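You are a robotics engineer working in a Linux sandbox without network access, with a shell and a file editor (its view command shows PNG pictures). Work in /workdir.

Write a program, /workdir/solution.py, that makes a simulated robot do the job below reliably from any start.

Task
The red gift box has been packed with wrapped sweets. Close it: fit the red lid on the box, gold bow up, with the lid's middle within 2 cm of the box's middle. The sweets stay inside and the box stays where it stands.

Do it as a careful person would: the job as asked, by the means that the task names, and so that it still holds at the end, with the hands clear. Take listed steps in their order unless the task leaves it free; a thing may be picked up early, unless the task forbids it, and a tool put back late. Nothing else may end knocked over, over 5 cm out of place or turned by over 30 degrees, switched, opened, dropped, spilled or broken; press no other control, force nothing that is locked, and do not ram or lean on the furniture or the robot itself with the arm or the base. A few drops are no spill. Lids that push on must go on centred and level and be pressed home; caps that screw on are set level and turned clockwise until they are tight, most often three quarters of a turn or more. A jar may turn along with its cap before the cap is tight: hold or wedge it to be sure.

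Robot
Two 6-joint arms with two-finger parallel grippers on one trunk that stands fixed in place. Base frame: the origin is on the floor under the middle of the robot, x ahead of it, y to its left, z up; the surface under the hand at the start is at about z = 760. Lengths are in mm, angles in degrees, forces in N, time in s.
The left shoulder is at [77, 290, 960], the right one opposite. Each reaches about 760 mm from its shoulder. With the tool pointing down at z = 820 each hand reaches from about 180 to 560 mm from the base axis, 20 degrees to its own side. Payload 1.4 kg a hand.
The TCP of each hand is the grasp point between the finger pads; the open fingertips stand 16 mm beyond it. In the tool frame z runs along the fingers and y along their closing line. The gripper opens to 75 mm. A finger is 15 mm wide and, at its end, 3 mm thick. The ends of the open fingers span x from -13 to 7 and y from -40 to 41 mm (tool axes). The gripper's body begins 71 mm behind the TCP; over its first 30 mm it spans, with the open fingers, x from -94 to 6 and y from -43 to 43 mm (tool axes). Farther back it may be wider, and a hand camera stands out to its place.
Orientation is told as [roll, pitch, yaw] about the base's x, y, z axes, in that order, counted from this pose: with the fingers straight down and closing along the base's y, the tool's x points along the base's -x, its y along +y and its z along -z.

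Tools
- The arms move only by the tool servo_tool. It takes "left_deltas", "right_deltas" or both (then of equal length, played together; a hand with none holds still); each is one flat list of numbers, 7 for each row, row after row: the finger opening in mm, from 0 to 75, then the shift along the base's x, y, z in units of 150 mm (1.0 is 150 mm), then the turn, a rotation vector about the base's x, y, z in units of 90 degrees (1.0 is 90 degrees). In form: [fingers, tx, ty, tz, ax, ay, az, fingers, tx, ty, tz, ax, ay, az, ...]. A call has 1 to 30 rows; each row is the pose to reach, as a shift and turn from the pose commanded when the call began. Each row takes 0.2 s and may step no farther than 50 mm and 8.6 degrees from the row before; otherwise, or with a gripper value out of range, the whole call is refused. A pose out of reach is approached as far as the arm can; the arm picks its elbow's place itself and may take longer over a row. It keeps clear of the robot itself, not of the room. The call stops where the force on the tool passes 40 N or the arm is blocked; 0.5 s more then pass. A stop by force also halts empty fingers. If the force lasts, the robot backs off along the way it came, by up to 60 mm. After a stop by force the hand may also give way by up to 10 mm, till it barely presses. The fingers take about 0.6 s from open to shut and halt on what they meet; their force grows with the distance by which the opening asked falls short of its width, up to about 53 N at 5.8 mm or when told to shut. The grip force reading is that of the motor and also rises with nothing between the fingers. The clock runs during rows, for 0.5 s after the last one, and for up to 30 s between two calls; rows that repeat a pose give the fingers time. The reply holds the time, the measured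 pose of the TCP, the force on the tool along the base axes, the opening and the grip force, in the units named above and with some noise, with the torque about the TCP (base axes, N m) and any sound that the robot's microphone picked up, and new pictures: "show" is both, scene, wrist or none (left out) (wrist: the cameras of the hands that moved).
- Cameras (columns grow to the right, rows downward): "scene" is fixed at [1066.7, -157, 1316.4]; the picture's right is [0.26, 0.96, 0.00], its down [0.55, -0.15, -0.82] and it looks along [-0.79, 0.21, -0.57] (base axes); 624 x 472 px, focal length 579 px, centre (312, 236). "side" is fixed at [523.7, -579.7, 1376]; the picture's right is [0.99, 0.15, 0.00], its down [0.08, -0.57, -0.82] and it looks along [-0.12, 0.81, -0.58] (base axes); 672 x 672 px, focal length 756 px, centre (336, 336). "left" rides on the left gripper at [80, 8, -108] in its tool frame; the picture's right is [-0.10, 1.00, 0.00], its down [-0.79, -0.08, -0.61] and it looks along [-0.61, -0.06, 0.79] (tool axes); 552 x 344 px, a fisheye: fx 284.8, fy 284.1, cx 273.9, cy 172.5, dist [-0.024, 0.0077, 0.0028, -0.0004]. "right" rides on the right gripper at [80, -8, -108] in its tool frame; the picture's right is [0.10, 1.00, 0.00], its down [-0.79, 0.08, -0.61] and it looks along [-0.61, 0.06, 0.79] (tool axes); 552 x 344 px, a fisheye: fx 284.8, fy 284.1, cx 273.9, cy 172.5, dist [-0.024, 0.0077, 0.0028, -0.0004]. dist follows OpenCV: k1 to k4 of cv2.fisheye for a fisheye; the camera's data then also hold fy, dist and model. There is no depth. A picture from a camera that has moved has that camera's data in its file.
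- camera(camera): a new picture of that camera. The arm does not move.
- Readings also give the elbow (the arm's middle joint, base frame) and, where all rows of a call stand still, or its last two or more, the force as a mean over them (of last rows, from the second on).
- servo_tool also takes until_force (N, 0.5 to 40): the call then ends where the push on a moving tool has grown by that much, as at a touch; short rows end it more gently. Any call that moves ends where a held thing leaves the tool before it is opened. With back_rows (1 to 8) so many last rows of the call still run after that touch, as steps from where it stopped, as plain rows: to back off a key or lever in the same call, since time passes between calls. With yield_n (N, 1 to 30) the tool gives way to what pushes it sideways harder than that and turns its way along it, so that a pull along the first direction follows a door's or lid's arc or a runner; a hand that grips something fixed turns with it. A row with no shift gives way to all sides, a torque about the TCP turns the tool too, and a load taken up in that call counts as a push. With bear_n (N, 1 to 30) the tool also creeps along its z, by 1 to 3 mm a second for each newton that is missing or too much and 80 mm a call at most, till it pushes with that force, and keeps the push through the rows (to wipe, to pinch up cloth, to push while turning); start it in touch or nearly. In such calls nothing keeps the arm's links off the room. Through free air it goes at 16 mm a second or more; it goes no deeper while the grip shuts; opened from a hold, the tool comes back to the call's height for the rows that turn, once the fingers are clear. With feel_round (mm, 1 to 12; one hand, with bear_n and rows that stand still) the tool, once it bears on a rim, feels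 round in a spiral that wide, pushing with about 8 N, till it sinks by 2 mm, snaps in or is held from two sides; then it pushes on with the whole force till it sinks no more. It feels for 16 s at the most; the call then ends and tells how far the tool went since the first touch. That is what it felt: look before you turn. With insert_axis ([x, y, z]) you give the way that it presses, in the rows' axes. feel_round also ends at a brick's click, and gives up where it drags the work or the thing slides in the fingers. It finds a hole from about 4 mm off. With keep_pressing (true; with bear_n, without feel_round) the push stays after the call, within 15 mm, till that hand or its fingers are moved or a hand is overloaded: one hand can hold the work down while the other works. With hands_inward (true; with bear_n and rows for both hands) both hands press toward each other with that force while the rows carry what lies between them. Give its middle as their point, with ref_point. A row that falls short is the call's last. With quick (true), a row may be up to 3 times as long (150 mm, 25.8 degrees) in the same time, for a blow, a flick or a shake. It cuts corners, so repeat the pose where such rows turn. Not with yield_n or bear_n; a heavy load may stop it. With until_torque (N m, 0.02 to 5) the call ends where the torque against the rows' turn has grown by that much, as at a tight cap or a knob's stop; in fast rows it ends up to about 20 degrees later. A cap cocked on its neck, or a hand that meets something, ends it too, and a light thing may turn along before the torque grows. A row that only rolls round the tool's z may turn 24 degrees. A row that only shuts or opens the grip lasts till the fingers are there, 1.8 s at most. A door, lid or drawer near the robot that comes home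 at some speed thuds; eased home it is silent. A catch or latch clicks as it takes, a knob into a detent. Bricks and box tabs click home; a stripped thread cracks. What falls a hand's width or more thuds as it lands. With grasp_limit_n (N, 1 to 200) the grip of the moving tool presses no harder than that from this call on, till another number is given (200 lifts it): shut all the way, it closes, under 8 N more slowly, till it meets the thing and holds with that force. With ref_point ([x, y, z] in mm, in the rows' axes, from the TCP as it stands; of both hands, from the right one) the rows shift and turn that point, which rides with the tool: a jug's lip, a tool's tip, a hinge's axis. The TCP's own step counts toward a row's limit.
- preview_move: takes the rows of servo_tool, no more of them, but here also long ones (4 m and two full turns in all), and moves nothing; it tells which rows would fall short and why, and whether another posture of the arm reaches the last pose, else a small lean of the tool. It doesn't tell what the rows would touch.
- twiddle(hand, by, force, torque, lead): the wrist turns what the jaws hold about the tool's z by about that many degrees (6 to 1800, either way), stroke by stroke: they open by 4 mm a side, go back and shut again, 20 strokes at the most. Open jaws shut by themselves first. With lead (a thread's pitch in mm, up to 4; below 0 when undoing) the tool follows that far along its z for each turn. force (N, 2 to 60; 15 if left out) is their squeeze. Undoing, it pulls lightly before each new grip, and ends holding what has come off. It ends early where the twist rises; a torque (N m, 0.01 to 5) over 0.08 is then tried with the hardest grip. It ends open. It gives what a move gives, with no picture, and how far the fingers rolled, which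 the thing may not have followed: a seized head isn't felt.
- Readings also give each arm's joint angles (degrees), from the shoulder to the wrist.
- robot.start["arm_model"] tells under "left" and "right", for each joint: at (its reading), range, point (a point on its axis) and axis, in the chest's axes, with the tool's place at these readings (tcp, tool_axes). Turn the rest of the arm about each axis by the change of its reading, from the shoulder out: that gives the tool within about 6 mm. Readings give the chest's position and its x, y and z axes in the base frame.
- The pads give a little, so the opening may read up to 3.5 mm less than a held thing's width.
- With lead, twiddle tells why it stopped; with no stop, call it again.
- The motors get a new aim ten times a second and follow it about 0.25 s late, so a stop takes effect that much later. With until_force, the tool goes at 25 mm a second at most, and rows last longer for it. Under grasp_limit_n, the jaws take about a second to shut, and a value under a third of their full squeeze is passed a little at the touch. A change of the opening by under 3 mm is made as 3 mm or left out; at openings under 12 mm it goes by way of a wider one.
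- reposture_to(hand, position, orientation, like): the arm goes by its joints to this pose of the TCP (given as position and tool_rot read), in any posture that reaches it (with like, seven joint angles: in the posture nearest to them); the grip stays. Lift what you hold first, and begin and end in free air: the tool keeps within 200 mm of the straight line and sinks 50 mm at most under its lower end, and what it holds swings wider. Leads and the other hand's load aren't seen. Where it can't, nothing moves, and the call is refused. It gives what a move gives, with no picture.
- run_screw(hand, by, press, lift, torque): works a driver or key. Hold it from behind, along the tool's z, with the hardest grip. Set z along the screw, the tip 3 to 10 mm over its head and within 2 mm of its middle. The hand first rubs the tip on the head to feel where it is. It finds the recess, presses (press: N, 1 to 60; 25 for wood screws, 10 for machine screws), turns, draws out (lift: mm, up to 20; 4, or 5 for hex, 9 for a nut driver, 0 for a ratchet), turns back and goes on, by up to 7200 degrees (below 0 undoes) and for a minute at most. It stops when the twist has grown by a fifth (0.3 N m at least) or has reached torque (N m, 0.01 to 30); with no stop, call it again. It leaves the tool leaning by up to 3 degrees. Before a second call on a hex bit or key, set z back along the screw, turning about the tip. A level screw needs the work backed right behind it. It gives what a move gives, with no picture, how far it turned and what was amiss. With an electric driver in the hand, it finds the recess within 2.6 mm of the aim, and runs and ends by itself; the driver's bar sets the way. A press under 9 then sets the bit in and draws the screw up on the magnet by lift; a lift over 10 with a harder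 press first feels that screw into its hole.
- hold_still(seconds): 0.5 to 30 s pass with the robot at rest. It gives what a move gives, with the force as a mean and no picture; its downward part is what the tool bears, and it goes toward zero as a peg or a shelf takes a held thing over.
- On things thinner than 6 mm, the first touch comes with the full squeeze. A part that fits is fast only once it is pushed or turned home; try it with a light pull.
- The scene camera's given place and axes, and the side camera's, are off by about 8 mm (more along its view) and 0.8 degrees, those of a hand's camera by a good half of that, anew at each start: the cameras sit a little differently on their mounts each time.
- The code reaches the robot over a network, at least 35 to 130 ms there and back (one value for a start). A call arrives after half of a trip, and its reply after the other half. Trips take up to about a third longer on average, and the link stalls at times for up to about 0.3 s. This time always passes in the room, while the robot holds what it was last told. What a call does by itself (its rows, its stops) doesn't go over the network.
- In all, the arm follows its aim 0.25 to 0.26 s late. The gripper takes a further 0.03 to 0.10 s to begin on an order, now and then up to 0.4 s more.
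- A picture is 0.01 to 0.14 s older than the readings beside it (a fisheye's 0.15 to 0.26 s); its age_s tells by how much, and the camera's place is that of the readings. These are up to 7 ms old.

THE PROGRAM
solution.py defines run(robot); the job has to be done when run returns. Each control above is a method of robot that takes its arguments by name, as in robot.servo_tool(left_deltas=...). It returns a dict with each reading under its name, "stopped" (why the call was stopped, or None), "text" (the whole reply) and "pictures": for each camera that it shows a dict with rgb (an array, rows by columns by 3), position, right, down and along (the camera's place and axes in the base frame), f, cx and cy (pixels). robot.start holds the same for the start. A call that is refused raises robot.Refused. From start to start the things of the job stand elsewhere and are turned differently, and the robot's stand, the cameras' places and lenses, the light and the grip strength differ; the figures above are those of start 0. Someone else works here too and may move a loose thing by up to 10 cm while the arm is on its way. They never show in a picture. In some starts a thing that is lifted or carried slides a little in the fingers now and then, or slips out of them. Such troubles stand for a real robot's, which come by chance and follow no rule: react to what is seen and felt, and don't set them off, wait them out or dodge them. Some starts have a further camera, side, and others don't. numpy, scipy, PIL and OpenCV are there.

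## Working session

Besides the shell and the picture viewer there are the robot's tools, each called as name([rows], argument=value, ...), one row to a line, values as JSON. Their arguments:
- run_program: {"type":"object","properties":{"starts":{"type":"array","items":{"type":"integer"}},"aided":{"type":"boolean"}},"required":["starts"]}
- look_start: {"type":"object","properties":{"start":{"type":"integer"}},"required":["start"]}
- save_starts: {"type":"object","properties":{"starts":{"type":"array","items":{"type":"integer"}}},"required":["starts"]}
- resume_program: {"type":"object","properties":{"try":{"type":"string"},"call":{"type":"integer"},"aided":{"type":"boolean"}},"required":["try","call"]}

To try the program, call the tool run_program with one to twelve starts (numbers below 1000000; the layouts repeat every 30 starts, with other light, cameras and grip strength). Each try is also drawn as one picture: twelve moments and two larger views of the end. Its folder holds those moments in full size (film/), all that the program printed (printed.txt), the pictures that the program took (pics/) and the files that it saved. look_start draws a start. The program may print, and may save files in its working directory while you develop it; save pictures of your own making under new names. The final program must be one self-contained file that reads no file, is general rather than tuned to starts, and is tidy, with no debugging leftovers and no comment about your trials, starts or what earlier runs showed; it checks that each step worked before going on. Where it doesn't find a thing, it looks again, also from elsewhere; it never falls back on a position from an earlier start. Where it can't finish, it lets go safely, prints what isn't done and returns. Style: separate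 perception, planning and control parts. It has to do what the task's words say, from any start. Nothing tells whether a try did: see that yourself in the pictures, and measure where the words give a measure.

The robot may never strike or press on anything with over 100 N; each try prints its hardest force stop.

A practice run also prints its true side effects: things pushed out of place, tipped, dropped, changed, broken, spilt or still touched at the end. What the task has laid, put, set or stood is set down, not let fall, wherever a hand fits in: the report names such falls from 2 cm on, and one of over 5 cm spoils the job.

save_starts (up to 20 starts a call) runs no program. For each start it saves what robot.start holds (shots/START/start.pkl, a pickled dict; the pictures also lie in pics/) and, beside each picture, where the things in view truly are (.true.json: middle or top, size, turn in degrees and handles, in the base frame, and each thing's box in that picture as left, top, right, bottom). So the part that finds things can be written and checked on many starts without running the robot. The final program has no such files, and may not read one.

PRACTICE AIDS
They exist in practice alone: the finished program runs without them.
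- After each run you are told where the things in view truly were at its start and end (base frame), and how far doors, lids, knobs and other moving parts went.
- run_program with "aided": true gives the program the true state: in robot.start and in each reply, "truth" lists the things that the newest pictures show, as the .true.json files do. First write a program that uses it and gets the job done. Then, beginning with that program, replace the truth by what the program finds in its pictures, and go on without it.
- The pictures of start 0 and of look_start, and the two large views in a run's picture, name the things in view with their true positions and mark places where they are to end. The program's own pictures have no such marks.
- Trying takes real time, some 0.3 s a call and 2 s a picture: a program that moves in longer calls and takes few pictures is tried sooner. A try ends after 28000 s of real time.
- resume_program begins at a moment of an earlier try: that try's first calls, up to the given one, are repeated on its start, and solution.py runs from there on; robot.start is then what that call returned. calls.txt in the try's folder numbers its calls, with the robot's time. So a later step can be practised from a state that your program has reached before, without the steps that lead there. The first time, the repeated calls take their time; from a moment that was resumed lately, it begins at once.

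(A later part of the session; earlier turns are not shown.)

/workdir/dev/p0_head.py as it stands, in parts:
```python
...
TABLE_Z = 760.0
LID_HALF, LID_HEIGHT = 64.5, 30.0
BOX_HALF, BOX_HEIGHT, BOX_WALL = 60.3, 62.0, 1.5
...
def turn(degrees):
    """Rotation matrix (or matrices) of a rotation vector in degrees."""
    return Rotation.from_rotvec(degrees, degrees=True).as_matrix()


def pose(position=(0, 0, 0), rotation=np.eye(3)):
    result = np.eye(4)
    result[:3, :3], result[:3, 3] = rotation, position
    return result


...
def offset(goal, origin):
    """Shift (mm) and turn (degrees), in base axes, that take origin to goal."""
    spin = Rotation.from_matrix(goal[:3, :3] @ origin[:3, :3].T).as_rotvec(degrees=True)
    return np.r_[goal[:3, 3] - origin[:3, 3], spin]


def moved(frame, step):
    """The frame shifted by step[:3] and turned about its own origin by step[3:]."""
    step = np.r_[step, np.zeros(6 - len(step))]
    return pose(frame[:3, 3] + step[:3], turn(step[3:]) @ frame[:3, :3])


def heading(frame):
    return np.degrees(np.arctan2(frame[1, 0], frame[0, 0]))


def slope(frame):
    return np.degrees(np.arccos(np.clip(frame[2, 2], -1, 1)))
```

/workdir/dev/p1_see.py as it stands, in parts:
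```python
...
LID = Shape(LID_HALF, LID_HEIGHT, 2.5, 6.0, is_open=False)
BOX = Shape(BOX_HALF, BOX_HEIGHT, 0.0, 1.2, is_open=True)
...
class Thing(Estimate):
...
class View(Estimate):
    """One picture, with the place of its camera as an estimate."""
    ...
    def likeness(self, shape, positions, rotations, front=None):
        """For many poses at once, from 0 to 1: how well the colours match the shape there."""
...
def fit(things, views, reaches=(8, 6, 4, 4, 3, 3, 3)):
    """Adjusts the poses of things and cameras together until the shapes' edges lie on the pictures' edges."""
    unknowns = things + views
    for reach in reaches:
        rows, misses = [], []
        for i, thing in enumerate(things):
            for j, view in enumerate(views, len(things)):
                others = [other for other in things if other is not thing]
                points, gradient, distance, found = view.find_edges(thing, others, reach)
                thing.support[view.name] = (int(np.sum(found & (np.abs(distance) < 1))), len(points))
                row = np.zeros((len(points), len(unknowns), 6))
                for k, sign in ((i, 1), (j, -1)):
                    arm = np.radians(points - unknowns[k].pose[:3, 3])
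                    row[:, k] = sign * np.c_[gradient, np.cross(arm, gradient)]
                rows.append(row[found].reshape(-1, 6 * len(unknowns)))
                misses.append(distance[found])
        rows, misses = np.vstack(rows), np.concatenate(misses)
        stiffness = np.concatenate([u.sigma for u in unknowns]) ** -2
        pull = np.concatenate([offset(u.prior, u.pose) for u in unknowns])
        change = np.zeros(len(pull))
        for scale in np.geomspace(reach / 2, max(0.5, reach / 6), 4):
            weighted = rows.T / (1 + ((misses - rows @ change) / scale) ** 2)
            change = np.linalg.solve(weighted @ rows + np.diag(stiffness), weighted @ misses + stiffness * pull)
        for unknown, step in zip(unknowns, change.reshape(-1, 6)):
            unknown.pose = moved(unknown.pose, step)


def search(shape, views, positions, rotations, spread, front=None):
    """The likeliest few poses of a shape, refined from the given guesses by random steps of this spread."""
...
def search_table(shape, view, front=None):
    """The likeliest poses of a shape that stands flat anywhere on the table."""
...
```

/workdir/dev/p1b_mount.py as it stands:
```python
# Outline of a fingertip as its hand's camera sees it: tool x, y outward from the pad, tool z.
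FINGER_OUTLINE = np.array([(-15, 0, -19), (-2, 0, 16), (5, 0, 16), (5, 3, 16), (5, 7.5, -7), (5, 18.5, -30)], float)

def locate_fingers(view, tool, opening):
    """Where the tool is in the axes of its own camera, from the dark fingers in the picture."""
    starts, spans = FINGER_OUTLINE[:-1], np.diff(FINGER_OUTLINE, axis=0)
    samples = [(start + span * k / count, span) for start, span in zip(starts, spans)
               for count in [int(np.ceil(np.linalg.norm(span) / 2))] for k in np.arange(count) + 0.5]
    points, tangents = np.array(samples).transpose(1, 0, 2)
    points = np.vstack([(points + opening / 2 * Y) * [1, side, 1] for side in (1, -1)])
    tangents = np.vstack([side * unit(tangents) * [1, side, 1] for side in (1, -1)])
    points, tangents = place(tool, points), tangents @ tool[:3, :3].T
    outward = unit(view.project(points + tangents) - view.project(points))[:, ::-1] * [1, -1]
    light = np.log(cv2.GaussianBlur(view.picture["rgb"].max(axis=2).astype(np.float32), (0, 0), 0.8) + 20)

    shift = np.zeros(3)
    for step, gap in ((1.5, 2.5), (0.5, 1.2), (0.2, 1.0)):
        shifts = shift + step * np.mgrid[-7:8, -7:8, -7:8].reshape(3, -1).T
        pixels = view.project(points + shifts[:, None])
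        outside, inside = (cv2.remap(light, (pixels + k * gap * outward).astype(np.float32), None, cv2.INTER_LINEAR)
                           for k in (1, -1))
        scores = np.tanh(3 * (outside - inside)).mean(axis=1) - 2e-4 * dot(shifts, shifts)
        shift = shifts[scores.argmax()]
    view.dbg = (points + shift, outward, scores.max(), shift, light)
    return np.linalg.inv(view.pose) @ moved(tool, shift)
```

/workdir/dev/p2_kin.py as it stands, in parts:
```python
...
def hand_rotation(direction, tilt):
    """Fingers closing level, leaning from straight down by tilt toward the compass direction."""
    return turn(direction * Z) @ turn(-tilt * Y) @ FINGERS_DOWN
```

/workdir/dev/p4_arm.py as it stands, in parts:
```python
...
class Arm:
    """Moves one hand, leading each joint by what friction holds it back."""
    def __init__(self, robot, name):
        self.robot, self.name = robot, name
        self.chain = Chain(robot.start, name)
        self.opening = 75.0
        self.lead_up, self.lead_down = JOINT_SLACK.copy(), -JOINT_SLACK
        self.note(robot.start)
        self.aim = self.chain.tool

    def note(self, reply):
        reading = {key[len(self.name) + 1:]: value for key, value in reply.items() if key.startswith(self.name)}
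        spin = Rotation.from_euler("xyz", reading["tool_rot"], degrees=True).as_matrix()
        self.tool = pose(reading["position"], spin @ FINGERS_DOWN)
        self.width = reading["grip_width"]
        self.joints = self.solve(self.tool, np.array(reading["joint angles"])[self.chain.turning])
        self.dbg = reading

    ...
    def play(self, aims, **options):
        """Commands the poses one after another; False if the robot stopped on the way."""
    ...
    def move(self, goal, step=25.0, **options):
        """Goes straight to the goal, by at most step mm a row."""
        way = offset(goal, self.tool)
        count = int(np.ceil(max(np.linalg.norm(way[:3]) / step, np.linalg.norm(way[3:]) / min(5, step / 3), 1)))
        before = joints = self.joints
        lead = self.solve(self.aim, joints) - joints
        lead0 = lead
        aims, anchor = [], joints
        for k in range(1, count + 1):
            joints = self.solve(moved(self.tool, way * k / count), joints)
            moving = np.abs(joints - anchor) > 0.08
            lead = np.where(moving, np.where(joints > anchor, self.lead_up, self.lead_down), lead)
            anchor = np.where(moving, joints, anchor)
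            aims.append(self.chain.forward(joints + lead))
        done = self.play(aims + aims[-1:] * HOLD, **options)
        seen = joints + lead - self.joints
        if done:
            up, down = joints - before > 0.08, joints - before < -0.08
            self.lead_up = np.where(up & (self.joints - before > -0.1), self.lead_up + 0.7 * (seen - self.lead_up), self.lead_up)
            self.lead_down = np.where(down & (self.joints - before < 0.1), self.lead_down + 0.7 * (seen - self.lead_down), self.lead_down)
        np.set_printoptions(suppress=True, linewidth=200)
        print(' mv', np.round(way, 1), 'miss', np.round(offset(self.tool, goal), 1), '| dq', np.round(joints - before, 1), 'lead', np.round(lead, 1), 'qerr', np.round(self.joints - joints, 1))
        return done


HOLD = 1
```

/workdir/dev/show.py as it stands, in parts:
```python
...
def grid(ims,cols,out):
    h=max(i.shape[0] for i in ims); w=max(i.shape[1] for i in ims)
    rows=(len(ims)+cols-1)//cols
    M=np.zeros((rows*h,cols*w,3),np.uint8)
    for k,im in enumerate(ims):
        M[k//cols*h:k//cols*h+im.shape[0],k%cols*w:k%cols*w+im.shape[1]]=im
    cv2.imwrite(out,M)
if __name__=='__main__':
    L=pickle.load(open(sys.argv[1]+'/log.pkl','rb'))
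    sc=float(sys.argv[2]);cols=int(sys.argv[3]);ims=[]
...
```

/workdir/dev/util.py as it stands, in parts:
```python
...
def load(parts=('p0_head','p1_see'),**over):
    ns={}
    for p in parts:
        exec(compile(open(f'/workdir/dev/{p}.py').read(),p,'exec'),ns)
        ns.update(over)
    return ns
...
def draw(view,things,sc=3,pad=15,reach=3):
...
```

```bash
cd /workdir; python3 - <<'E'
s=open('dev/p1b_mount.py').read()
s=s.replace("np.array([(-15, 0, -19), (-2, 0, 16), (5, 0, 16), (5, 3, 16), (5, 7.5, -7), (5, 18.5, -30)], float)","np.array([(-24.3, 0, -8), (-5.6, 0, 16), (6.1, 0, 16), (6.1, 2.8, 16), (7.1, 7, -12), (8.1, 13.4, -30)])")
s=s.replace("((1.5, 2.5), (0.5, 1.2), (0.2, 1.0))","((2.0, 3.0), (0.7, 1.5), (0.2, 1.0))").replace("2e-4 *","1e-4 *")
open('dev/p1b_mount.py','w').write(s)
E
cat > dev/p1c_eyes.py <<'E'


def aim_camera(view, things):
    """Moves a camera's estimate, within its uncertainty, to where the colours match the things best."""
    random = np.random.default_rng(0)
    centre = np.mean([thing.pose[:3, 3] for thing in things], axis=0)
    start, best = view.pose, np.zeros((1, 6))
    for shrink in (1.0, 0.6, 0.4, 0.25, 0.15):
        steps = np.vstack([best, (best[:, None] + random.normal(size=(len(best), 600 // len(best), 6))
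                                  * view.sigma * shrink).reshape(-1, 6)])
        back = turn(-steps[:, 3:])
        scores = -0.004 * np.sum((steps / view.sigma) ** 2, axis=1)
        for thing in things:
            positions = np.einsum("hij,hj->hi", back, thing.pose[:3, 3] - start[:3, 3] - steps[:, :3]) + start[:3, 3]
            front = next((other for other in things if other.shape is LID and other is not thing), None)
            scores += view.likeness(thing.shape, positions, back @ thing.pose[:3, :3], front)
        best = steps[np.argsort(-scores)[:10]]
    view.pose = moved(start, best[0])


FIXED_CAMERA = (6, 6, 6, 0.6, 0.6, 0.6)
KNOWN_CAMERA = (1, 1, 1, 0.1, 0.1, 0.1)
HAND_CAMERA = (8, 8, 8, 2.5, 2.5, 2.5)
ON_TABLE = (50, 50, 0.3, 0.1, 0.1, 30)
IN_THE_AIR = (15, 15, 15, 8, 8, 8)


def level(frame):
    return pose([*frame[:2, 3], TABLE_Z], turn(heading(frame) * Z))


class Eyes:
    """Keeps the poses of the lid, the box and the hands, as the cameras show them."""

    def __init__(self, robot, arms):
        self.robot, self.arms = robot, arms
        self.fixed = [name for name in ("scene", "side") if name in robot.start["pictures"]]
        self.errors = {name: np.zeros(6) for name in (*self.fixed, *arms)}
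        self.mounts = {name: locate_fingers(View(name, robot.start["pictures"][name], HAND_CAMERA), arm.tool, arm.width)
                       for name, arm in arms.items()}
        self.lid = self.box = None

    def view(self, name):
        reply = self.robot.camera(camera=name)
        for arm in self.arms.values():
            arm.note(reply)
        view = View(name, reply["pictures"][name], HAND_CAMERA if name in self.arms else KNOWN_CAMERA)
        view.prior = view.pose = moved(view.told, self.errors[name])
        self.truth = reply.get("truth")
        return view

    def keep(self, lid, box, views):
        self.lid, self.box = lid.pose, box.pose
        for view in views:
            self.errors[view.name] = offset(view.pose, view.told)
            if view.name in self.arms:
                arm = self.arms[view.name]
                arm.bias = offset(view.pose @ self.mounts[view.name], arm.tool)
        DBG(self, lid, box, views)

    def survey(self):
        views = [self.view(name) for name in self.fixed]
        lid = Thing(LID, search_table(LID, views[0])[0][1], ON_TABLE)
        box = Thing(BOX, search_table(BOX, views[0], lid)[0][1], ON_TABLE)
        for view in views:
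            view.sigma = np.array(FIXED_CAMERA)
        fit([lid, box], views[:1])
        for view in views[1:]:
            aim_camera(view, [lid, box])
        fit([lid, box], views)
        self.keep(lid, box, views)

    def track(self, hands, guess, sigma):
        fixed, riding = [self.view(name) for name in self.fixed], [self.view(name) for name in hands]
        spread = np.minimum(sigma, (5, 5, 5, 3, 3, 3))
        score, found = search(LID, fixed, guess[None, :3, 3], guess[None, :3, :3], spread)[0]
        if sigma is ON_TABLE and score < 0.85:
            found = guess = search_table(LID, fixed[0])[0][1]
        lid = Thing(LID, level(found) if sigma is ON_TABLE else guess, sigma)
        lid.pose = found
        box = Thing(BOX, level(self.box), ON_TABLE)
        fit([lid, box], fixed)
        for view in riding:
            aim_camera(view, [lid, box])
        fit([lid, box], fixed + riding)
        self.keep(lid, box, fixed + riding)
E
cat > dev/dbg.py <<'E'


import pickle as _pickle
np.set_printoptions(suppress=True, linewidth=250, precision=1)
_LOG = []


def DBG(eyes, lid, box, views):
    tr = {t["name"]: t for t in (eyes.truth or [])}
    rel = offset(np.linalg.inv(box.pose) @ lid.pose, np.eye(4))
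    f = lambda T: "%.1f %.1f %.1f y%.1f t%.1f" % (*T[:3, 3], heading(T), slope(T))
    g = lambda n: (tr[n]["centre"], tr[n]["yaw"], tr[n]["tilt"]) if n in tr else None
    print("SEE", len(_LOG), "lid", f(lid.pose), "box", f(box.pose), "d", lid.pose[:3, 3] - box.pose[:3, 3], "TRUE", g("box lid"), g("gift box"))
    print("    ", " ".join("%s L%d/%d B%d/%d" % (v.name, *lid.support.get(v.name, (0, 0)), *box.support.get(v.name, (0, 0))) for v in views),
          *[(n, a.bias) for n, a in eyes.arms.items() if n in [v.name for v in views]])
    _LOG.append(dict(tag="", lid=lid.pose, box=box.pose, pictures={v.name: v.picture for v in views}, cams={v.name: v.pose for v in views},
                     priors={v.name: v.prior for v in views}, lid_prior=lid.prior, tr=tr, tools={n: a.tool for n, a in eyes.arms.items()}, mounts=eyes.mounts))
    _pickle.dump(_LOG, open("log.pkl", "wb"))
E
python3 - <<'E'
s=open('/workdir/dev/p4_arm.py').read()
s=s.replace("        self.opening = 75.0\n","        self.opening = 75.0\n        self.bias = np.zeros(6)      # from the tool's pose as read to its pose as seen\n")
s=s.replace("        np.set_printoptions(suppress=True, linewidth=200)\n","")
s=s.replace("""'miss', np.round(offset(self.tool, goal), 1), '| dq', np.round(joints - before, 1), 'lead', np.round(lead, 1), 'qerr', np.round(self.joints - joints, 1))""","""'miss', np.round(offset(self.tool, goal), 1), 'F', self.dbg['wrist_force'], 'w', self.width)""")
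s=s.replace("\n\nHOLD = 1\n","""
    @property
    def seen(self):
        return moved(self.tool, self.bias)

    def go(self, goal, step=25.0, **options):
        return self.move(moved(goal, -self.bias), step, **options)

    def grip(self, opening, **options):
        self.opening = opening
        self.play([self.aim] * 2, **options)
        print(' grip', opening, self.width, self.dbg['grip_force'])


HOLD = 1
""")
open('/workdir/dev/p4_arm.py','w').write(s)
E
cat > dev/e4.py <<'E'
def grasp_pose(direction, tilt, along=0, gap=4):
    R=hand_rotation(direction,tilt);t=np.radians(tilt)
    return pose([along-7*R[0,2],-7*R[1,2],LID_HEIGHT+gap+16*np.cos(t)+6*np.sin(t)],R)
def run(robot):
    arms={h:Arm(robot,h) for h in('left','right')};A,B=arms['left'],arms['right']
    E=Eyes(robot,arms);E.survey()
    B.move(pose([420,-230,950],hand_rotation(80,25)))
    def aim(skew=0,tilt=25,**kw):
        flip=0 if np.cos(np.radians(heading(E.lid)+30))>0 else 180
        return E.lid@grasp_pose(flip+skew,tilt,**kw)
    def take(opening,limit,**kw):
        A.opening=opening
        A.go(moved(aim(**kw),[0,0,70]))
        E.track([],E.lid,ON_TABLE)
        for k in range(2):
            A.go(moved(aim(**kw),[0,0,28]),12)
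            E.track(['left'],E.lid,ON_TABLE)
        A.go(aim(**kw),6)
        E.track(['left'],E.lid,ON_TABLE)
        print('   off',offset(A.seen,aim(**kw)))
        A.grip(0,grasp_limit_n=limit)
        E.track(['left'],E.lid,IN_THE_AIR)
        print('   tool in lid',(np.linalg.inv(E.lid)@A.seen)[:3,3], 'closing',(np.linalg.inv(E.lid)@A.seen)[:3,1]*100)
    def leave(o=45):
        A.grip(o);A.go(moved(A.seen,[0,0,40]),12);E.track([],E.lid,ON_TABLE)
    print('KNOT');take(45,25);leave()
    print('LOOP');take(45,10,along=-28);leave()
    print('SKEW');take(75,15,skew=-40);leave()
    print('KNOT');take(45,25)
    held=np.linalg.inv(A.seen)@E.lid
    A.go(moved(A.seen,[0,0,30]),8)
    E.track(['left','right'],A.seen@held,IN_THE_AIR)
E
cat > mk.sh <<'E'
cd /workdir/dev; cat p0_head.py p1_see.py p1b_mount.py p1c_eyes.py p2_kin.py p4_arm.py dbg.py $1 > ../solution.py
E
cat > dev/ov.py <<'E'
from util import *
globals().update(load())
import os
run=sys.argv[1]
if run=='last': run=sorted(glob.glob('/workdir/runs/*'))[-1]
L=pickle.load(open(run+'/log.pkl','rb'));ims=[]
for a in sys.argv[3:]:
    k,c=a.split(':')[:2];e=L[int(k)];v=View(c,e['pictures'][c],[1]*6);v.pose=e['cams'][c]
    im=draw(v,[Thing(LID,e['lid'],[1]*6),Thing(BOX,e['box'],[1]*6)],3,pad=40)
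    s=min(640/im.shape[1],480/im.shape[0]);im=cv2.resize(im,None,fx=s,fy=s,interpolation=cv2.INTER_AREA)
    cv2.putText(im,a,(5,20),0,.6,(0,255,255),2);ims.append(im)
grid(ims,int(sys.argv[2]),'/workdir/viz/o.png')
E
cat > pr.sh <<'E'
d=${1:-$(ls -d /workdir/runs/* | tail -1)}; sed 's/  */ /g; s/\[ /[/g; s/\.0,/,/g; s/\.0\]/]/g; s/array//g' $d/printed.txt | grep .
E
sh mk.sh e4.py
```

```text
(no output)
```

run_program(starts=[13], aided=true)

```text
start 13: the program crashed; ended at 0 s after 1 calls; force stops 0; side effects: none; picture: runs/008_start13/film.png
truly, at the start (base frame, mm): box lid middle [578.0, 127.0, 786.0], turned 11.0 degrees; gift box middle [390.0, 50.0, 791.0], turned -90.0 degrees; wrapped sweet middle [351.0, 65.0, 772.0], turned -90.0 degrees; wrapped sweet middle [403.0, 65.0, 772.0], turned -90.0 degrees; wrapped sweet middle [377.0, 35.0, 772.0], turned -90.0 degrees; wrapped sweet middle [429.0, 35.0, 772.0], turned -90.0 degrees; glue gun switch middle [656.0, -201.0, 782.0], turned to 12.0 degrees (shut -12.0, open 12.0); hot glue stick middle [697.0, -207.0, 834.0], turned 11.0 degrees; glitter bauble middle [699.0, -113.0, 775.0], turned 41.0 degrees; glue gun middle [708.0, -205.0, 800.0], turned 11.0 degrees; glue gun trigger middle [714.0, -204.0, 788.0], turned to -0.0 degrees (shut 0.0, open 20.0)
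truly, at the end (base frame, mm): box lid middle [578.0, 127.0, 786.0], turned 11.0 degrees; gift box middle [390.0, 50.0, 791.0], turned -90.0 degrees; wrapped sweet middle [351.0, 65.0, 772.0], turned -90.0 degrees; wrapped sweet middle [403.0, 65.0, 772.0], turned -90.0 degrees; wrapped sweet middle [377.0, 35.0, 772.0], turned -90.0 degrees; wrapped sweet middle [429.0, 35.0, 772.0], turned -90.0 degrees; glue gun switch middle [656.0, -201.0, 782.0], turned to 12.0 degrees (shut -12.0, open 12.0); hot glue stick middle [697.0, -207.0, 834.0], turned 11.0 degrees; glitter bauble middle [699.0, -113.0, 775.0], turned 41.0 degrees; glue gun middle [708.0, -205.0, 800.0], turned 11.0 degrees; glue gun trigger middle [714.0, -204.0, 788.0], turned to -0.0 degrees (shut 0.0, open 20.0)
truly, parts that move: glue gun switch turns from -12 (shut) to 12 (open) degrees: 12 at the start, 12 to 12 on the way, 12 at the end; glue gun trigger turns from 0 (shut) to 20 (open) degrees: -0 at the start, -0 to -0 on the way, -0 at the end
Traceback (most recent call last):
  File "solution.py", line 575, in run
    E=Eyes(robot,arms);E.survey()
                       ~~~~~~~~^^
  File "solution.py", line 395, in survey
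    views = [self.view(name) for name in self.fixed]
             ~~~~~~~~~^^^^^^
  File "solution.py", line 379, in view
    arm.note(reply)
    ~~~~~~~~^^^^^^^
  File "solution.py", line 491, in note
    spin = Rotation.from_euler("xyz", reading["tool_rot"], degrees=True).as_matrix()
                                      ~~~~~~~^^^^^^^^^^^^
KeyError: 'tool_rot'
```

```bash
cd /workdir; sh pr.sh | cut -c1-190
```

```text
Traceback (most recent call last):
 File "solution.py", line 575, in run
 E=Eyes(robot,arms);E.survey()
 ~~~~~~~~^^
 File "solution.py", line 395, in survey
 views = [self.view(name) for name in self.fixed]
 ~~~~~~~~~^^^^^^
 File "solution.py", line 379, in view
 arm.note(reply)
 ~~~~~~~~^^^^^^^
 File "solution.py", line 491, in note
 spin = Rotation.from_euler("xyz", reading["tool_rot"], degrees=True).as_matrix()
 ~~~~~~~^^^^^^^^^^^^
KeyError: 'tool_rot'
```

```bash
cd /workdir; python3 - <<'E'
s=open('dev/p1c_eyes.py').read()
s=s.replace("""        for arm in self.arms.values():
            arm.note(reply)
        view = View(""","""        view = View(""")
s=s.replace("""    def keep(self""","""    def pause(self):
        reply = self.robot.hold_still(seconds=0.5)
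        for arm in self.arms.values():
            arm.note(reply)

    def keep(self""")
s=s.replace("""        fixed, riding = [""","""        self.pause()
        fixed, riding = [""")
s=s.replace("""self.truth = reply.get("truth")""","""self.truth = reply.get("truth") if name == "scene" else self.truth""")
open('dev/p1c_eyes.py','w').write(s)
E
sh mk.sh e4.py
```

```text
(no output)
```

run_program(starts=[13], aided=true)

```text
start 13: the program ran to its end; ended at 92 s after 120 calls; force stops 0; side effects: gift box lid is still touched; picture: runs/009_start13/film.png
truly, at the start (base frame, mm): box lid middle [578.0, 127.0, 786.0], turned 11.0 degrees; gift box middle [390.0, 50.0, 791.0], turned -90.0 degrees; wrapped sweet middle [351.0, 65.0, 772.0], turned -90.0 degrees; wrapped sweet middle [403.0, 65.0, 772.0], turned -90.0 degrees; wrapped sweet middle [377.0, 35.0, 772.0], turned -90.0 degrees; wrapped sweet middle [429.0, 35.0, 772.0], turned -90.0 degrees; glue gun switch middle [656.0, -201.0, 782.0], turned to 12.0 degrees (shut -12.0, open 12.0); hot glue stick middle [697.0, -207.0, 834.0], turned 11.0 degrees; glitter bauble middle [699.0, -113.0, 775.0], turned 41.0 degrees; glue gun middle [708.0, -205.0, 800.0], turned 11.0 degrees; glue gun trigger middle [714.0, -204.0, 788.0], turned to -0.0 degrees (shut 0.0, open 20.0)
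truly, at the end (base frame, mm): box lid middle [577.0, 128.0, 810.0], turned -37.0 degrees; gift box middle [390.0, 50.0, 791.0], turned -90.0 degrees; wrapped sweet middle [429.0, 35.0, 772.0], turned -90.0 degrees; gold fir sprig middle [763.0, 120.0, 834.0], turned -138.0 degrees; wrapped sweet middle [403.0, 65.0, 772.0], turned -90.0 degrees; mirror bauble middle [794.0, 93.0, 834.0], turned 140.0 degrees; wrapped sweet middle [377.0, 35.0, 772.0], turned -90.0 degrees; wrapped sweet middle [351.0, 65.0, 772.0], turned -90.0 degrees; frosted craft berry middle [738.0, -38.0, 768.0], turned -104.0 degrees; glitter bauble middle [759.0, -27.0, 775.0], turned 173.0 degrees; gold fir sprig middle [829.0, 73.0, 836.0], turned -138.0 degrees; velvet boot ornament middle [826.0, 119.0, 826.0], turned -138.0 degrees; drum ornament middle [795.0, -22.0, 773.0], turned -25.0 degrees; wooden star middle [765.0, -54.0, 765.0], turned -158.0 degrees; wooden star middle [722.0, -94.0, 765.0], turned -170.0 degrees; glitter bauble middle [699.0, -113.0, 775.0], turned 41.0 degrees
truly, parts that move: glue gun switch turns from -12 (shut) to 12 (open) degrees: 12 at the start, 12 to 12 on the way, 12 at the end; glue gun trigger turns from 0 (shut) to 20 (open) degrees: -0 at the start, -0 to -0 on the way, -0 at the end; glue gun stand turns from 55 (shut) to 0 (open) degrees: -0 at the start, -0 to -0 on the way, -0 at the end
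0. ] TRUE ([579.0, 128.0, 786.0], -37.0, 0) ([390.0, 50.0, 791.0], -90.0, 0)
     scene L96/120 B138/146 side L99/126 B80/164
KNOT
 mv [-2.9 -1.5 26.6  5.9 -2.4 -3.9] miss [-0.6  0.5  1.4 -0.  -0.1  0.2] F [-7.0, 1.7, -2.2] w 45.4
SEE 19 lid 581.5 125.3 760.0 y143.3 t0.0 box 393.2 46.4 760.0 y90.4 t0.0 d [188.4  78.9  -0. ] TRUE ([579.0, 128.0, 786.0], -37.0, 0) ([390.0, 50.0, 791.0], -90.0, 0)
     scene L108/120 B136/146 side L108/126 B107/164
 mv [  0.2   0.7 -44.9   0.1   0.3  -0.1] miss [-0.3  1.5  0.   0.3 -0.1 -0.1] F [5.0, -1.0, 1.9] w 45.4
SEE 20 lid 581.7 125.4 760.0 y143.2 t0.0 box 393.5 46.5 760.1 y90.4 t0.0 d [188.1  78.9  -0.1] TRUE ([579.0, 128.0, 786.0], -37.0, 0) ([390.0, 50.0, 791.0], -90.0, 0)
     scene L97/120 B135/146 side L100/126 B84/164 left L96/102 B30/54 ('left', array([ 1.1,  1. , -6.1,  2.4,  4. ,  2.9]))
 mv [ 3.4 -1.1  4.1 -6.   2.5  3.1] miss [ 1.  -0.4  1.   0.4 -0.2 -0.3] F [-3.5, 0.1, -0.6] w 45.4
SEE 21 lid 581.7 125.4 760.0 y143.2 t0.0 box 393.6 46.5 760.0 y90.4 t0.0 d [188.1  78.9  -0. ] TRUE ([579.0, 128.0, 786.0], -37.0, 0) ([390.0, 50.0, 791.0], -90.0, 0)
     scene L96/120 B135/146 side L98/126 B82/164 left L90/95 B32/49 ('left', array([ 1.2,  0.7, -6.5,  2.4,  4.1,  2.8]))
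 mv [ -1.    0.7 -28.5  -0.4   0.1   0.3] miss [ 1.   0.4  1.8 -0.1 -0.2 -0. ] F [0.0, -1.1, 1.4] w 45.4
SEE 22 lid 581.8 125.4 760.0 y143.2 t0.0 box 393.7 46.4 760.0 y90.4 t0.0 d [188.1  78.9  -0. ] TRUE ([579.0, 128.0, 786.0], -37.0, 0) ([390.0, 50.0, 791.0], -90.0, 0)
     scene L90/120 B135/146 side L93/126 B71/164 left L84/104 B15/35 ('left', array([ 1.1, -0.2, -6.3,  2.4,  4.3,  2.7]))
   off [ 0.8 -0.3  1.9 -0.1 -0.1 -0.1]
 grip 0 15.4 21.0
SEE 23 lid 582.0 124.8 760.2 y143.6 t0.1 box 393.9 46.4 760.0 y90.4 t0.0 d [188.1  78.5   0.1] TRUE ([579.0, 127.0, 786.0], -37.0, 0) ([390.0, 50.0, 791.0], -90.0, 0)
     scene L98/120 B140/146 side L96/126 B71/164 left L96/106 B13/34 ('left', array([ 1.5, -0.1, -6.2,  2.2,  4.2,  2.8]))
   tool in lid [ 2.2 -0.  50.3] closing [  -0.4 -100.    -0.7]
 mv [ 0.  0. 30. -0. -0. -0.] miss [-1.3  0.6 -4.9  0.1  0.5  0.2] F [0.0, -0.3, -2.4] w 15.4
SEE 24 lid 579.9 126.2 783.3 y143.8 t0.6 box 393.9 46.8 760.0 y90.4 t0.0 d [186.1  79.4  23.3] TRUE ([577.0, 128.0, 809.0], -37.0, 1) ([390.0, 50.0, 791.0], -90.0, 0)
     scene L98/120 B136/146 side L96/126 B79/164 left L91/105 B32/49 right L62/95 B66/118 ('left', array([ 1.3,  0.3, -8.3,  2.6,  4.4,  2.7])) ('right', array([ 1.4, -4.7, -1.3, -2.2,  1.5, -0.4]))
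```

```bash
cd /workdir; sh pr.sh | cut -c1-170 | sed 's/, (\[390, 50, 791\], -90, 0)//; s/ (\[390, 50, 791\], -90, 0)//'
```

```text
SEE 0 lid 582.5 125.6 760.0 y11.8 t0.0 box 395.1 47.4 760.0 y90.4 t0.1 d [187.5 78.2 0. ] TRUE ([578, 127, 786], 11, 0)
 scene L126/128 B138/146 side L127/128 B159/164
 mv [102.4 -128.8 -18.8 16.9 -21.1 78.4] miss [0.1 1.1 -0.1 0.1 0.2 0.1] F [-2.4, 0.5, 0.1] w 75.0
KNOT
 mv [236.1 -74.1 -87.6 2.2 -24.2 11.6] miss [-3.8 1.3 -3.9 0.4 0.8 0.1] F [-13.1, 6.1, -3] w 45.1
SEE 1 lid 582.4 125.5 760.0 y11.8 t0.0 box 395.0 47.3 760.0 y90.3 t0.0 d [187.4 78.2 -0. ] TRUE ([578, 127, 786], 11, 0)
 scene L103/128 B140/146 side L111/128 B143/164
 mv [0.3 -0.2 -43.3 -0.1 -0. -0.1] miss [-3.2 0.2 -4.1 0.2 1.2 -0.2] F [-0.1, 0.2, 0.9] w 45.1
SEE 2 lid 582.1 125.7 760.0 y11.8 t0.0 box 394.7 47.4 760.0 y90.3 t0.0 d [187.5 78.2 -0. ] TRUE ([578, 127, 786], 11, 0)
 scene L93/128 B137/146 side L99/128 B116/164 left L84/96 B0/0 ('left', ([3.3, 3.7, -3.5, 2.5, 2.8, 2.9]))
 mv [-0.4 -3.6 7.7 -2.8 -4. -2.7] miss [-1.2 1.4 -5.3 0.1 0.9 0. ] F [6.7, -2, 0.1] w 45.1
SEE 3 lid 582.0 125.5 760.0 y11.8 t0.0 box 394.6 47.3 760.0 y90.3 t0.0 d [187.5 78.2 0. ] TRUE ([578, 127, 786], 11, 0)
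 scene L98/128 B137/146 side L101/128 B109/164 left L88/98 B0/0 ('left', ([3.3, 1.1, -6. , 2.5, 3.1, 2.9]))
 mv [1.3 1.1 -20.1 -0. -1.2 0. ] miss [-1.1 0.6 -2.5 0.1 0.2 -0. ] F [-0.5, -1.4, 1.8] w 45.1
SEE 4 lid 582.0 125.5 760.0 y11.8 t0.0 box 394.5 47.2 760.0 y90.3 t0.0 d [187.5 78.2 -0. ] TRUE ([578, 127, 786], 11, 0)
 scene L90/128 B136/146 side L98/128 B90/164 left L87/108 B0/0 ('left', ([3.2, 0.2, -4.6, 2.3, 3.2, 2.8]))
 off [-1.2 -0.1 -1.2 -0.1 0.3 -0. ]
 grip 0 17.1 20.6
SEE 5 lid 581.5 127.2 760.2 y10.9 t0.6 box 394.4 47.0 760.0 y90.4 t0.0 d [187.1 80.2 0.2] TRUE ([578, 129, 786], 11, 0)
 scene L94/128 B135/146 side L99/128 B86/164 left L90/107 B0/0 ('left', ([3.4, 0.6, -4.8, 1.8, 3.4, 3. ]))
 tool in lid [-3. -1.1 48.1] closing [-1.7 100. 0. ]
 grip 45 45.1 0.1
 mv [0. 0. 40. 0. 0. -0.] miss [4.2 -1.2 9.2 -0.3 -1. -0. ] F [-0.8, 0.6, -2.1] w 45.1
SEE 6 lid 581.4 127.4 760.0 y10.8 t0.0 box 394.2 47.0 760.0 y90.4 t0.0 d [187.2 80.4 0. ] TRUE ([578, 129, 786], 11, 0)
 scene L101/128 B136/146 side L102/128 B118/164
LOOP
 mv [-32.2 -3.1 23.6 0.9 0.8 -1.1] miss [-3.8 2.9 -1.2 0.2 0.5 0.2] F [5.3, -2.7, 0.3] w 45.1
SEE 7 lid 581.4 127.5 760.0 y10.9 t0.0 box 394.2 47.1 760.0 y90.3 t0.0 d [187.2 80.4 0. ] TRUE ([578, 129, 786], 11, 0)
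 scene L117/128 B135/146 side L121/128 B74/164
 mv [3.8 -2.8 -40.8 -0.2 -0.5 -0.2] miss [2.4 -0.2 3.8 -0.2 -0.6 0.2] F [-0.9, 0.8, 1.9] w 45.1
SEE 8 lid 581.3 127.4 760.0 y10.8 t0.0 box 394.1 47.0 760.0 y90.3 t0.0 d [187.2 80.4 0. ] TRUE ([578, 129, 786], 11, 0)
 scene L113/128 B139/146 side L114/128 B85/164 left L98/114 B0/0 ('left', ([4.7, 3.1, -4.7, 2.4, 3. , 3.1]))
 mv [-3.7 -2.4 -3.8 -0.4 0.9 -0.3] miss [-2.9 0.7 -2.5 0.3 0.5 -0.1] F [2.7, -1, 1.1] w 45.1
SEE 9 lid 581.3 127.4 760.0 y10.8 t0.0 box 394.0 47.0 760.0 y90.3 t0.0 d [187.2 80.4 0. ] TRUE ([578, 129, 786], 11, 0)
 scene L113/128 B136/146 side L115/128 B83/164 left L99/120 B0/0 ('left', ([5. , 3. , -4.5, 2.6, 3. , 3.1]))
 mv [2.7 -0.6 -25.6 -0.6 -0.6 0.1] miss [3.6 -0.8 2.6 -0.3 -0.5 0.1] F [1.1, -1.1, 1.8] w 45.1
SEE 10 lid 581.3 127.4 760.0 y10.8 t0.0 box 394.1 47.0 760.0 y90.3 t0.0 d [187.1 80.4 -0. ] TRUE ([578, 129, 786], 11, 0)
 scene L108/128 B137/146 side L112/128 B92/164 left L79/117 B0/0 ('left', ([4. , 1. , -4.2, 2.4, 3.1, 2.9]))
 off [2.5 -2.8 2.7 -0.5 -0.4 -0.1]
 grip 0 17.6 13.8
SEE 11 lid 581.3 125.0 760.0 y4.1 t0.5 box 393.9 46.7 760.0 y90.3 t0.0 d [187.4 78.3 0. ] TRUE ([578, 127, 786], 4, 0)
 scene L110/130 B137/146 side L106/128 B92/164 left L91/117 B0/0 ('left', ([3.6, 1.3, -4.5, 2. , 3.2, 2.9]))
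 tool in lid [-29.5 -4.1 50.8] closing [-11.8 99.3 -1. ]
 grip 45 44.5 0.0
 mv [0. 0. 40. -0. -0. 0.] miss [1.9 -1.1 0.8 -0.2 -0.4 0.1] F [1.9, -0.1, -1.5] w 44.5
SEE 12 lid 581.3 125.1 760.0 y4.0 t0.0 box 393.7 46.7 760.0 y90.3 t0.0 d [187.6 78.4 0. ] TRUE ([578, 127, 786], 4, 0)
 scene L114/130 B134/146 side L113/128 B87/164
SKEW
 mv [24.7 9.1 29.2 3.9 -1.5 -46.6] miss [-0.2 -1. 1.4 -0.2 -0.4 0.1] F [-9.3, 1.6, -1.2] w 74.5
SEE 13 lid 581.1 125.0 760.0 y4.0 t0.0 box 393.6 46.7 760.0 y90.4 t0.0 d [187.5 78.4 0. ] TRUE ([578, 127, 786], 4, 0)
 scene L123/130 B135/146 side L103/128 B94/164
 mv [-0.1 0.9 -43.6 0.3 0.5 -0.1] miss [0.2 0.2 -1.3 0. -0.1 -0.1] F [0.4, -0.1, 2.2] w 74.5
SEE 14 lid 581.2 124.9 760.0 y4.0 t0.0 box 393.7 46.5 760.0 y90.3 t0.0 d [187.5 78.4 -0. ] TRUE ([578, 127, 786], 4, 0)
 scene L92/130 B137/146 side L93/128 B79/164 left L87/90 B33/50 ('left', ([1.2, 0.7, -6.2, 2.4, 4.2, 2.8]))
 mv [2.3 0.3 3.1 -0.4 -0.9 0.2] miss [-1.4 -0.5 -3.2 0.2 0.3 0.1] F [2.9, -0.7, -0.7] w 74.5
SEE 15 lid 581.1 124.9 760.0 y4.0 t0.0 box 393.6 46.4 760.0 y90.3 t0.0 d [187.4 78.4 -0. ] TRUE ([578, 127, 786], 4, 0)
 scene L92/130 B135/146 side L93/128 B78/164 left L87/90 B33/49 ('left', ([1. , 0.7, -7.6, 2.3, 4.2, 2.8]))
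 mv [1.4 0.5 -23.5 -0.1 -0.3 -0.1] miss [-0.6 -0.5 -1. -0.2 0.2 -0. ] F [-0.2, -0.7, 0.9] w 74.5
SEE 16 lid 581.0 124.7 760.0 y4.0 t0.0 box 393.4 46.2 760.0 y90.4 t0.0 d [187.6 78.5 -0. ] TRUE ([578, 127, 786], 4, 0)
 scene L85/130 B136/146 side L89/128 B72/164 left L72/88 B12/32 ('left', ([1. , 0.2, -6.4, 2.3, 4.1, 2.8]))
 off [-0.5 -0.7 0.1 -0.2 0.2 -0. ]
 grip 0 17.6 14.4
SEE 17 lid 583.2 122.2 764.5 y-33.5 t6.1 box 392.2 45.9 759.9 y90.3 t0.0 d [191. 76.3 4.5] TRUE ([579, 128, 786], -37, 0)
 scene L64/120 B138/146 side L54/128 B71/164 left L93/110 B11/25 ('left', ([4. , 1.6, -2.4, -3.3, 6.3, 6.1]))
 tool in lid [-3.4 -1.1 48.1] closing [-2. 100. 0.]
 grip 45 45.4 0.1
 mv [0. 0. 40. -0. 0. 0.] miss [0.8 0.6 2.2 -0.1 0.1 0.1] F [0.3, 0.2, -2] w 45.4
SEE 18 lid 581.3 125.1 760.0 y143.3 t0.0 box 392.8 46.1 760.1 y90.4 t0.0 d [188.4 79. -0. ] TRUE ([579, 128, 786], -37, 0)
 scene L96/120 B138/146 side L99/126 B80/164
KNOT
 mv [-2.9 -1.5 26.6 5.9 -2.4 -3.9] miss [-0.6 0.5 1.4 -0. -0.1 0.2] F [-7, 1.7, -2.2] w 45.4
SEE 19 lid 581.5 125.3 760.0 y143.3 t0.0 box 393.2 46.4 760.0 y90.4 t0.0 d [188.4 78.9 -0. ] TRUE ([579, 128, 786], -37, 0)
 scene L108/120 B136/146 side L108/126 B107/164
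 mv [0.2 0.7 -44.9 0.1 0.3 -0.1] miss [-0.3 1.5 0. 0.3 -0.1 -0.1] F [5, -1, 1.9] w 45.4
SEE 20 lid 581.7 125.4 760.0 y143.2 t0.0 box 393.5 46.5 760.1 y90.4 t0.0 d [188.1 78.9 -0.1] TRUE ([579, 128, 786], -37, 0)
 scene L97/120 B135/146 side L100/126 B84/164 left L96/102 B30/54 ('left', ([1.1, 1. , -6.1, 2.4, 4. , 2.9]))
 mv [3.4 -1.1 4.1 -6. 2.5 3.1] miss [1. -0.4 1. 0.4 -0.2 -0.3] F [-3.5, 0.1, -0.6] w 45.4
SEE 21 lid 581.7 125.4 760.0 y143.2 t0.0 box 393.6 46.5 760.0 y90.4 t0.0 d [188.1 78.9 -0. ] TRUE ([579, 128, 786], -37, 0)
 scene L96/120 B135/146 side L98/126 B82/164 left L90/95 B32/49 ('left', ([1.2, 0.7, -6.5, 2.4, 4.1, 2.8]))
 mv [-1. 0.7 -28.5 -0.4 0.1 0.3] miss [1. 0.4 1.8 -0.1 -0.2 -0. ] F [0, -1.1, 1.4] w 45.4
SEE 22 lid 581.8 125.4 760.0 y143.2 t0.0 box 393.7 46.4 760.0 y90.4 t0.0 d [188.1 78.9 -0. ] TRUE ([579, 128, 786], -37, 0)
 scene L90/120 B135/146 side L93/126 B71/164 left L84/104 B15/35 ('left', ([1.1, -0.2, -6.3, 2.4, 4.3, 2.7]))
 off [0.8 -0.3 1.9 -0.1 -0.1 -0.1]
 grip 0 15.4 21.0
SEE 23 lid 582.0 124.8 760.2 y143.6 t0.1 box 393.9 46.4 760.0 y90.4 t0.0 d [188.1 78.5 0.1] TRUE ([579, 127, 786], -37, 0)
 scene L98/120 B140/146 side L96/126 B71/164 left L96/106 B13/34 ('left', ([1.5, -0.1, -6.2, 2.2, 4.2, 2.8]))
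 tool in lid [2.2 -0. 50.3] closing [-0.4 -100. -0.7]
 mv [0. 0. 30. -0. -0. -0.] miss [-1.3 0.6 -4.9 0.1 0.5 0.2] F [0, -0.3, -2.4] w 15.4
SEE 24 lid 579.9 126.2 783.3 y143.8 t0.6 box 393.9 46.8 760.0 y90.4 t0.0 d [186.1 79.4 23.3] TRUE ([577, 128, 809], -37, 1)
 scene L98/120 B136/146 side L96/126 B79/164 left L91/105 B32/49 right L62/95 B66/118 ('left', ([1.3, 0.3, -8.3, 2.6, 4.4, 2.7])) ('right', ([1.4, -4.7, -1.3, -2.2, 1.5, 
```

```bash
cd /workdir; python3 - <<'E'
s=open('dev/dbg.py').read()
s=s.replace("_LOG = []\n","""_LOG = []
_print = print
_out = open("dbg.txt", "w")


def print(*a):
    _print(*a, file=_out, flush=True)
""")
s=s.replace("""    print("SEE", len(_LOG), "lid", f(lid.pose), "box", f(box.pose), "d", lid.pose[:3, 3] - box.pose[:3, 3], "TRUE", g("box lid"), g("gift box"))
    print("    ", " ".join("%s L%d/%d B%d/%d" % (v.name, *lid.support.get(v.name, (0, 0)), *box.support.get(v.name, (0, 0))) for v in views),
          *[(n, a.bias) for n, a in eyes.arms.items() if n in [v.name for v in views]])
""","""    d = offset(lid.pose, box.pose)
    t = ""
    if "box lid" in tr and "gift box" in tr:
        l, b = tr["box lid"], tr["gift box"]
        t = "TRUE %d %d %d y%d t%d" % (*(np.array(l["centre"]) - b["centre"] + [0, 0, 5]), (l["yaw"] - b["yaw"] + 45) % 90 - 45, l["tilt"])
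    print("SEE", len(_LOG), "box %.0f %.0f y%.1f" % (*box.pose[:2, 3], heading(box.pose)), "lid-box %.1f %.1f %.1f y%.1f t%.1f" % (*d[:3], (heading(lid.pose) - heading(box.pose) + 45) % 90 - 45, slope(lid.pose)), t,
          "|", " ".join("%s %d/%d %d/%d" % (v.name[:2], *lid.support.get(v.name, (0, 0)), *box.support.get(v.name, (0, 0))) for v in views))
""")
open('dev/dbg.py','w').write(s)
s=open('dev/p1c_eyes.py').read()
s=s.replace("""            self.errors[view.name] = offset(view.pose, view.told)
""","""            if view.name in self.arms or view.sigma[0] > 2:
                self.errors[view.name] = offset(view.pose, view.told)
""")
open('dev/p1c_eyes.py','w').write(s)
E
sed -i 's/printed.txt/dbg.txt/' pr.sh
cat > dev/e5.py <<'E'
def grasp_pose(direction, tilt, along=0, gap=4):
    R=hand_rotation(direction,tilt);t=np.radians(tilt)
    return pose([along-7*R[0,2],-7*R[1,2],LID_HEIGHT+gap+16*np.cos(t)+6*np.sin(t)],R)
def run(robot):
    arms={h:Arm(robot,h) for h in('left','right')};A,B=arms['left'],arms['right']
    E=Eyes(robot,arms);E.survey()
    bx=E.box[:3,3]
    B.move(pose(bx+[-10,-235,165],hand_rotation(85,30)))
    def aim(skew=0,tilt=30,**kw):
        flip=0 if np.cos(np.radians(heading(E.lid)+30))>0 else 180
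        return E.lid@grasp_pose(flip+skew,tilt,**kw)
    A.opening=45
    A.go(moved(aim(),[0,0,70]))
    E.track([],E.lid,ON_TABLE)
    for k in range(2):
        A.go(moved(aim(),[0,0,28]),12)
        E.track(['left'],E.lid,ON_TABLE)
    A.go(aim(),6)
    A.grip(0,grasp_limit_n=30)
    E.track(['left'],E.lid,IN_THE_AIR)
    held=np.linalg.inv(A.seen)@E.lid
    def put(L,step):
        A.go(L@np.linalg.inv(held),step)
    def look():
        nonlocal held
        E.track(['left','right'],A.seen@held,IN_THE_AIR)
        new=np.linalg.inv(A.seen)@E.lid;print('   slid',offset(new,held));held=new
    put(moved(E.lid,[0,0,85]),15)
    k=np.round((heading(E.lid)-heading(E.box))/90)
    over=lambda h,e=(0,0,0):E.box@pose([0,0,BOX_HEIGHT+h],turn(k*90*Z))@pose([e[0],e[1],0],turn(e[2]*Z))
    put(over(20),20);look()
    for e in((0,0,0),(0,2,0),(3.5,0,0),(0,-5,0),(0,0,4)):
        print('TRY',e)
        put(over(7,e),6);look()
        put(over(5,e),6);look()
        put(over(-12,e),3);look()
        put(moved(E.lid,[0,0,25]),5);look()
    put(over(5),6);look()
    put(over(-30),3);look()
    A.grip(45);A.go(moved(A.seen,[0,0,60]),12);E.track(['right'],E.lid,IN_THE_AIR)
E
sh mk.sh e5.py
```

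```text
(no output)
```

run_program(starts=[25], aided=true)

```text
start 25: the program ran to its end; ended at 109 s after 168 calls; force stops 0; side effects: none; picture: runs/010_start25/film.png
truly, at the start (base frame, mm): box lid middle [619.0, 111.0, 786.0], turned 3.0 degrees; gift box middle [440.0, 0.0, 791.0], turned -90.0 degrees; wrapped sweet middle [401.0, 15.0, 772.0], turned -90.0 degrees; wrapped sweet middle [427.0, -15.0, 772.0], turned -90.0 degrees; wrapped sweet middle [453.0, 15.0, 772.0], turned -90.0 degrees; wrapped sweet middle [479.0, -15.0, 772.0], turned -90.0 degrees
truly, at the end (base frame, mm): box lid middle [439.0, -1.0, 822.0], turned -2.0 degrees; gift box middle [438.0, -1.0, 791.0], turned -91.0 degrees; glue gun switch middle [706.0, -251.0, 782.0], turned to 12.0 degrees (shut -12.0, open 12.0); hot glue stick middle [747.0, -257.0, 834.0], turned 11.0 degrees; glitter bauble middle [749.0, -163.0, 775.0], turned 41.0 degrees; glue gun trigger middle [764.0, -254.0, 788.0], turned to -0.0 degrees (shut 0.0, open 20.0); glue gun middle [758.0, -255.0, 800.0], turned 11.0 degrees; frosted craft berry middle [788.0, -88.0, 768.0], turned -104.0 degrees; wooden star middle [772.0, -144.0, 765.0], turned -170.0 degrees; gold fir sprig middle [813.0, 70.0, 834.0], turned -138.0 degrees; glue gun cord middle [696.0, -487.0, 766.0]; glitter bauble middle [809.0, -77.0, 775.0], turned 173.0 degrees; frosted craft berry middle [809.0, -123.0, 768.0], turned -29.0 degrees; mirror bauble middle [844.0, 43.0, 834.0], turned 140.0 degrees; wooden star middle [815.0, -104.0, 765.0], turned -158.0 degrees; drum ornament middle [845.0, -72.0, 773.0], turned -25.0 degrees
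truly, parts that move: glue gun switch turns from -12 (shut) to 12 (open) degrees: 12 at the start, 12 to 12 on the way, 12 at the end; right table drawer slides from 0 (shut) to 320 (open) mm: 0 at the start, 0 to 0 on the way, 0 at the end; left table drawer slides from 0 (shut) to 320 (open) mm: 0 at the start, 0 to 0 on the way, 0 at the end; glue gun trigger turns from 0 (shut) to 20 (open) degrees: -0 at the start, -0 to -0 on the way, -0 at the end
```

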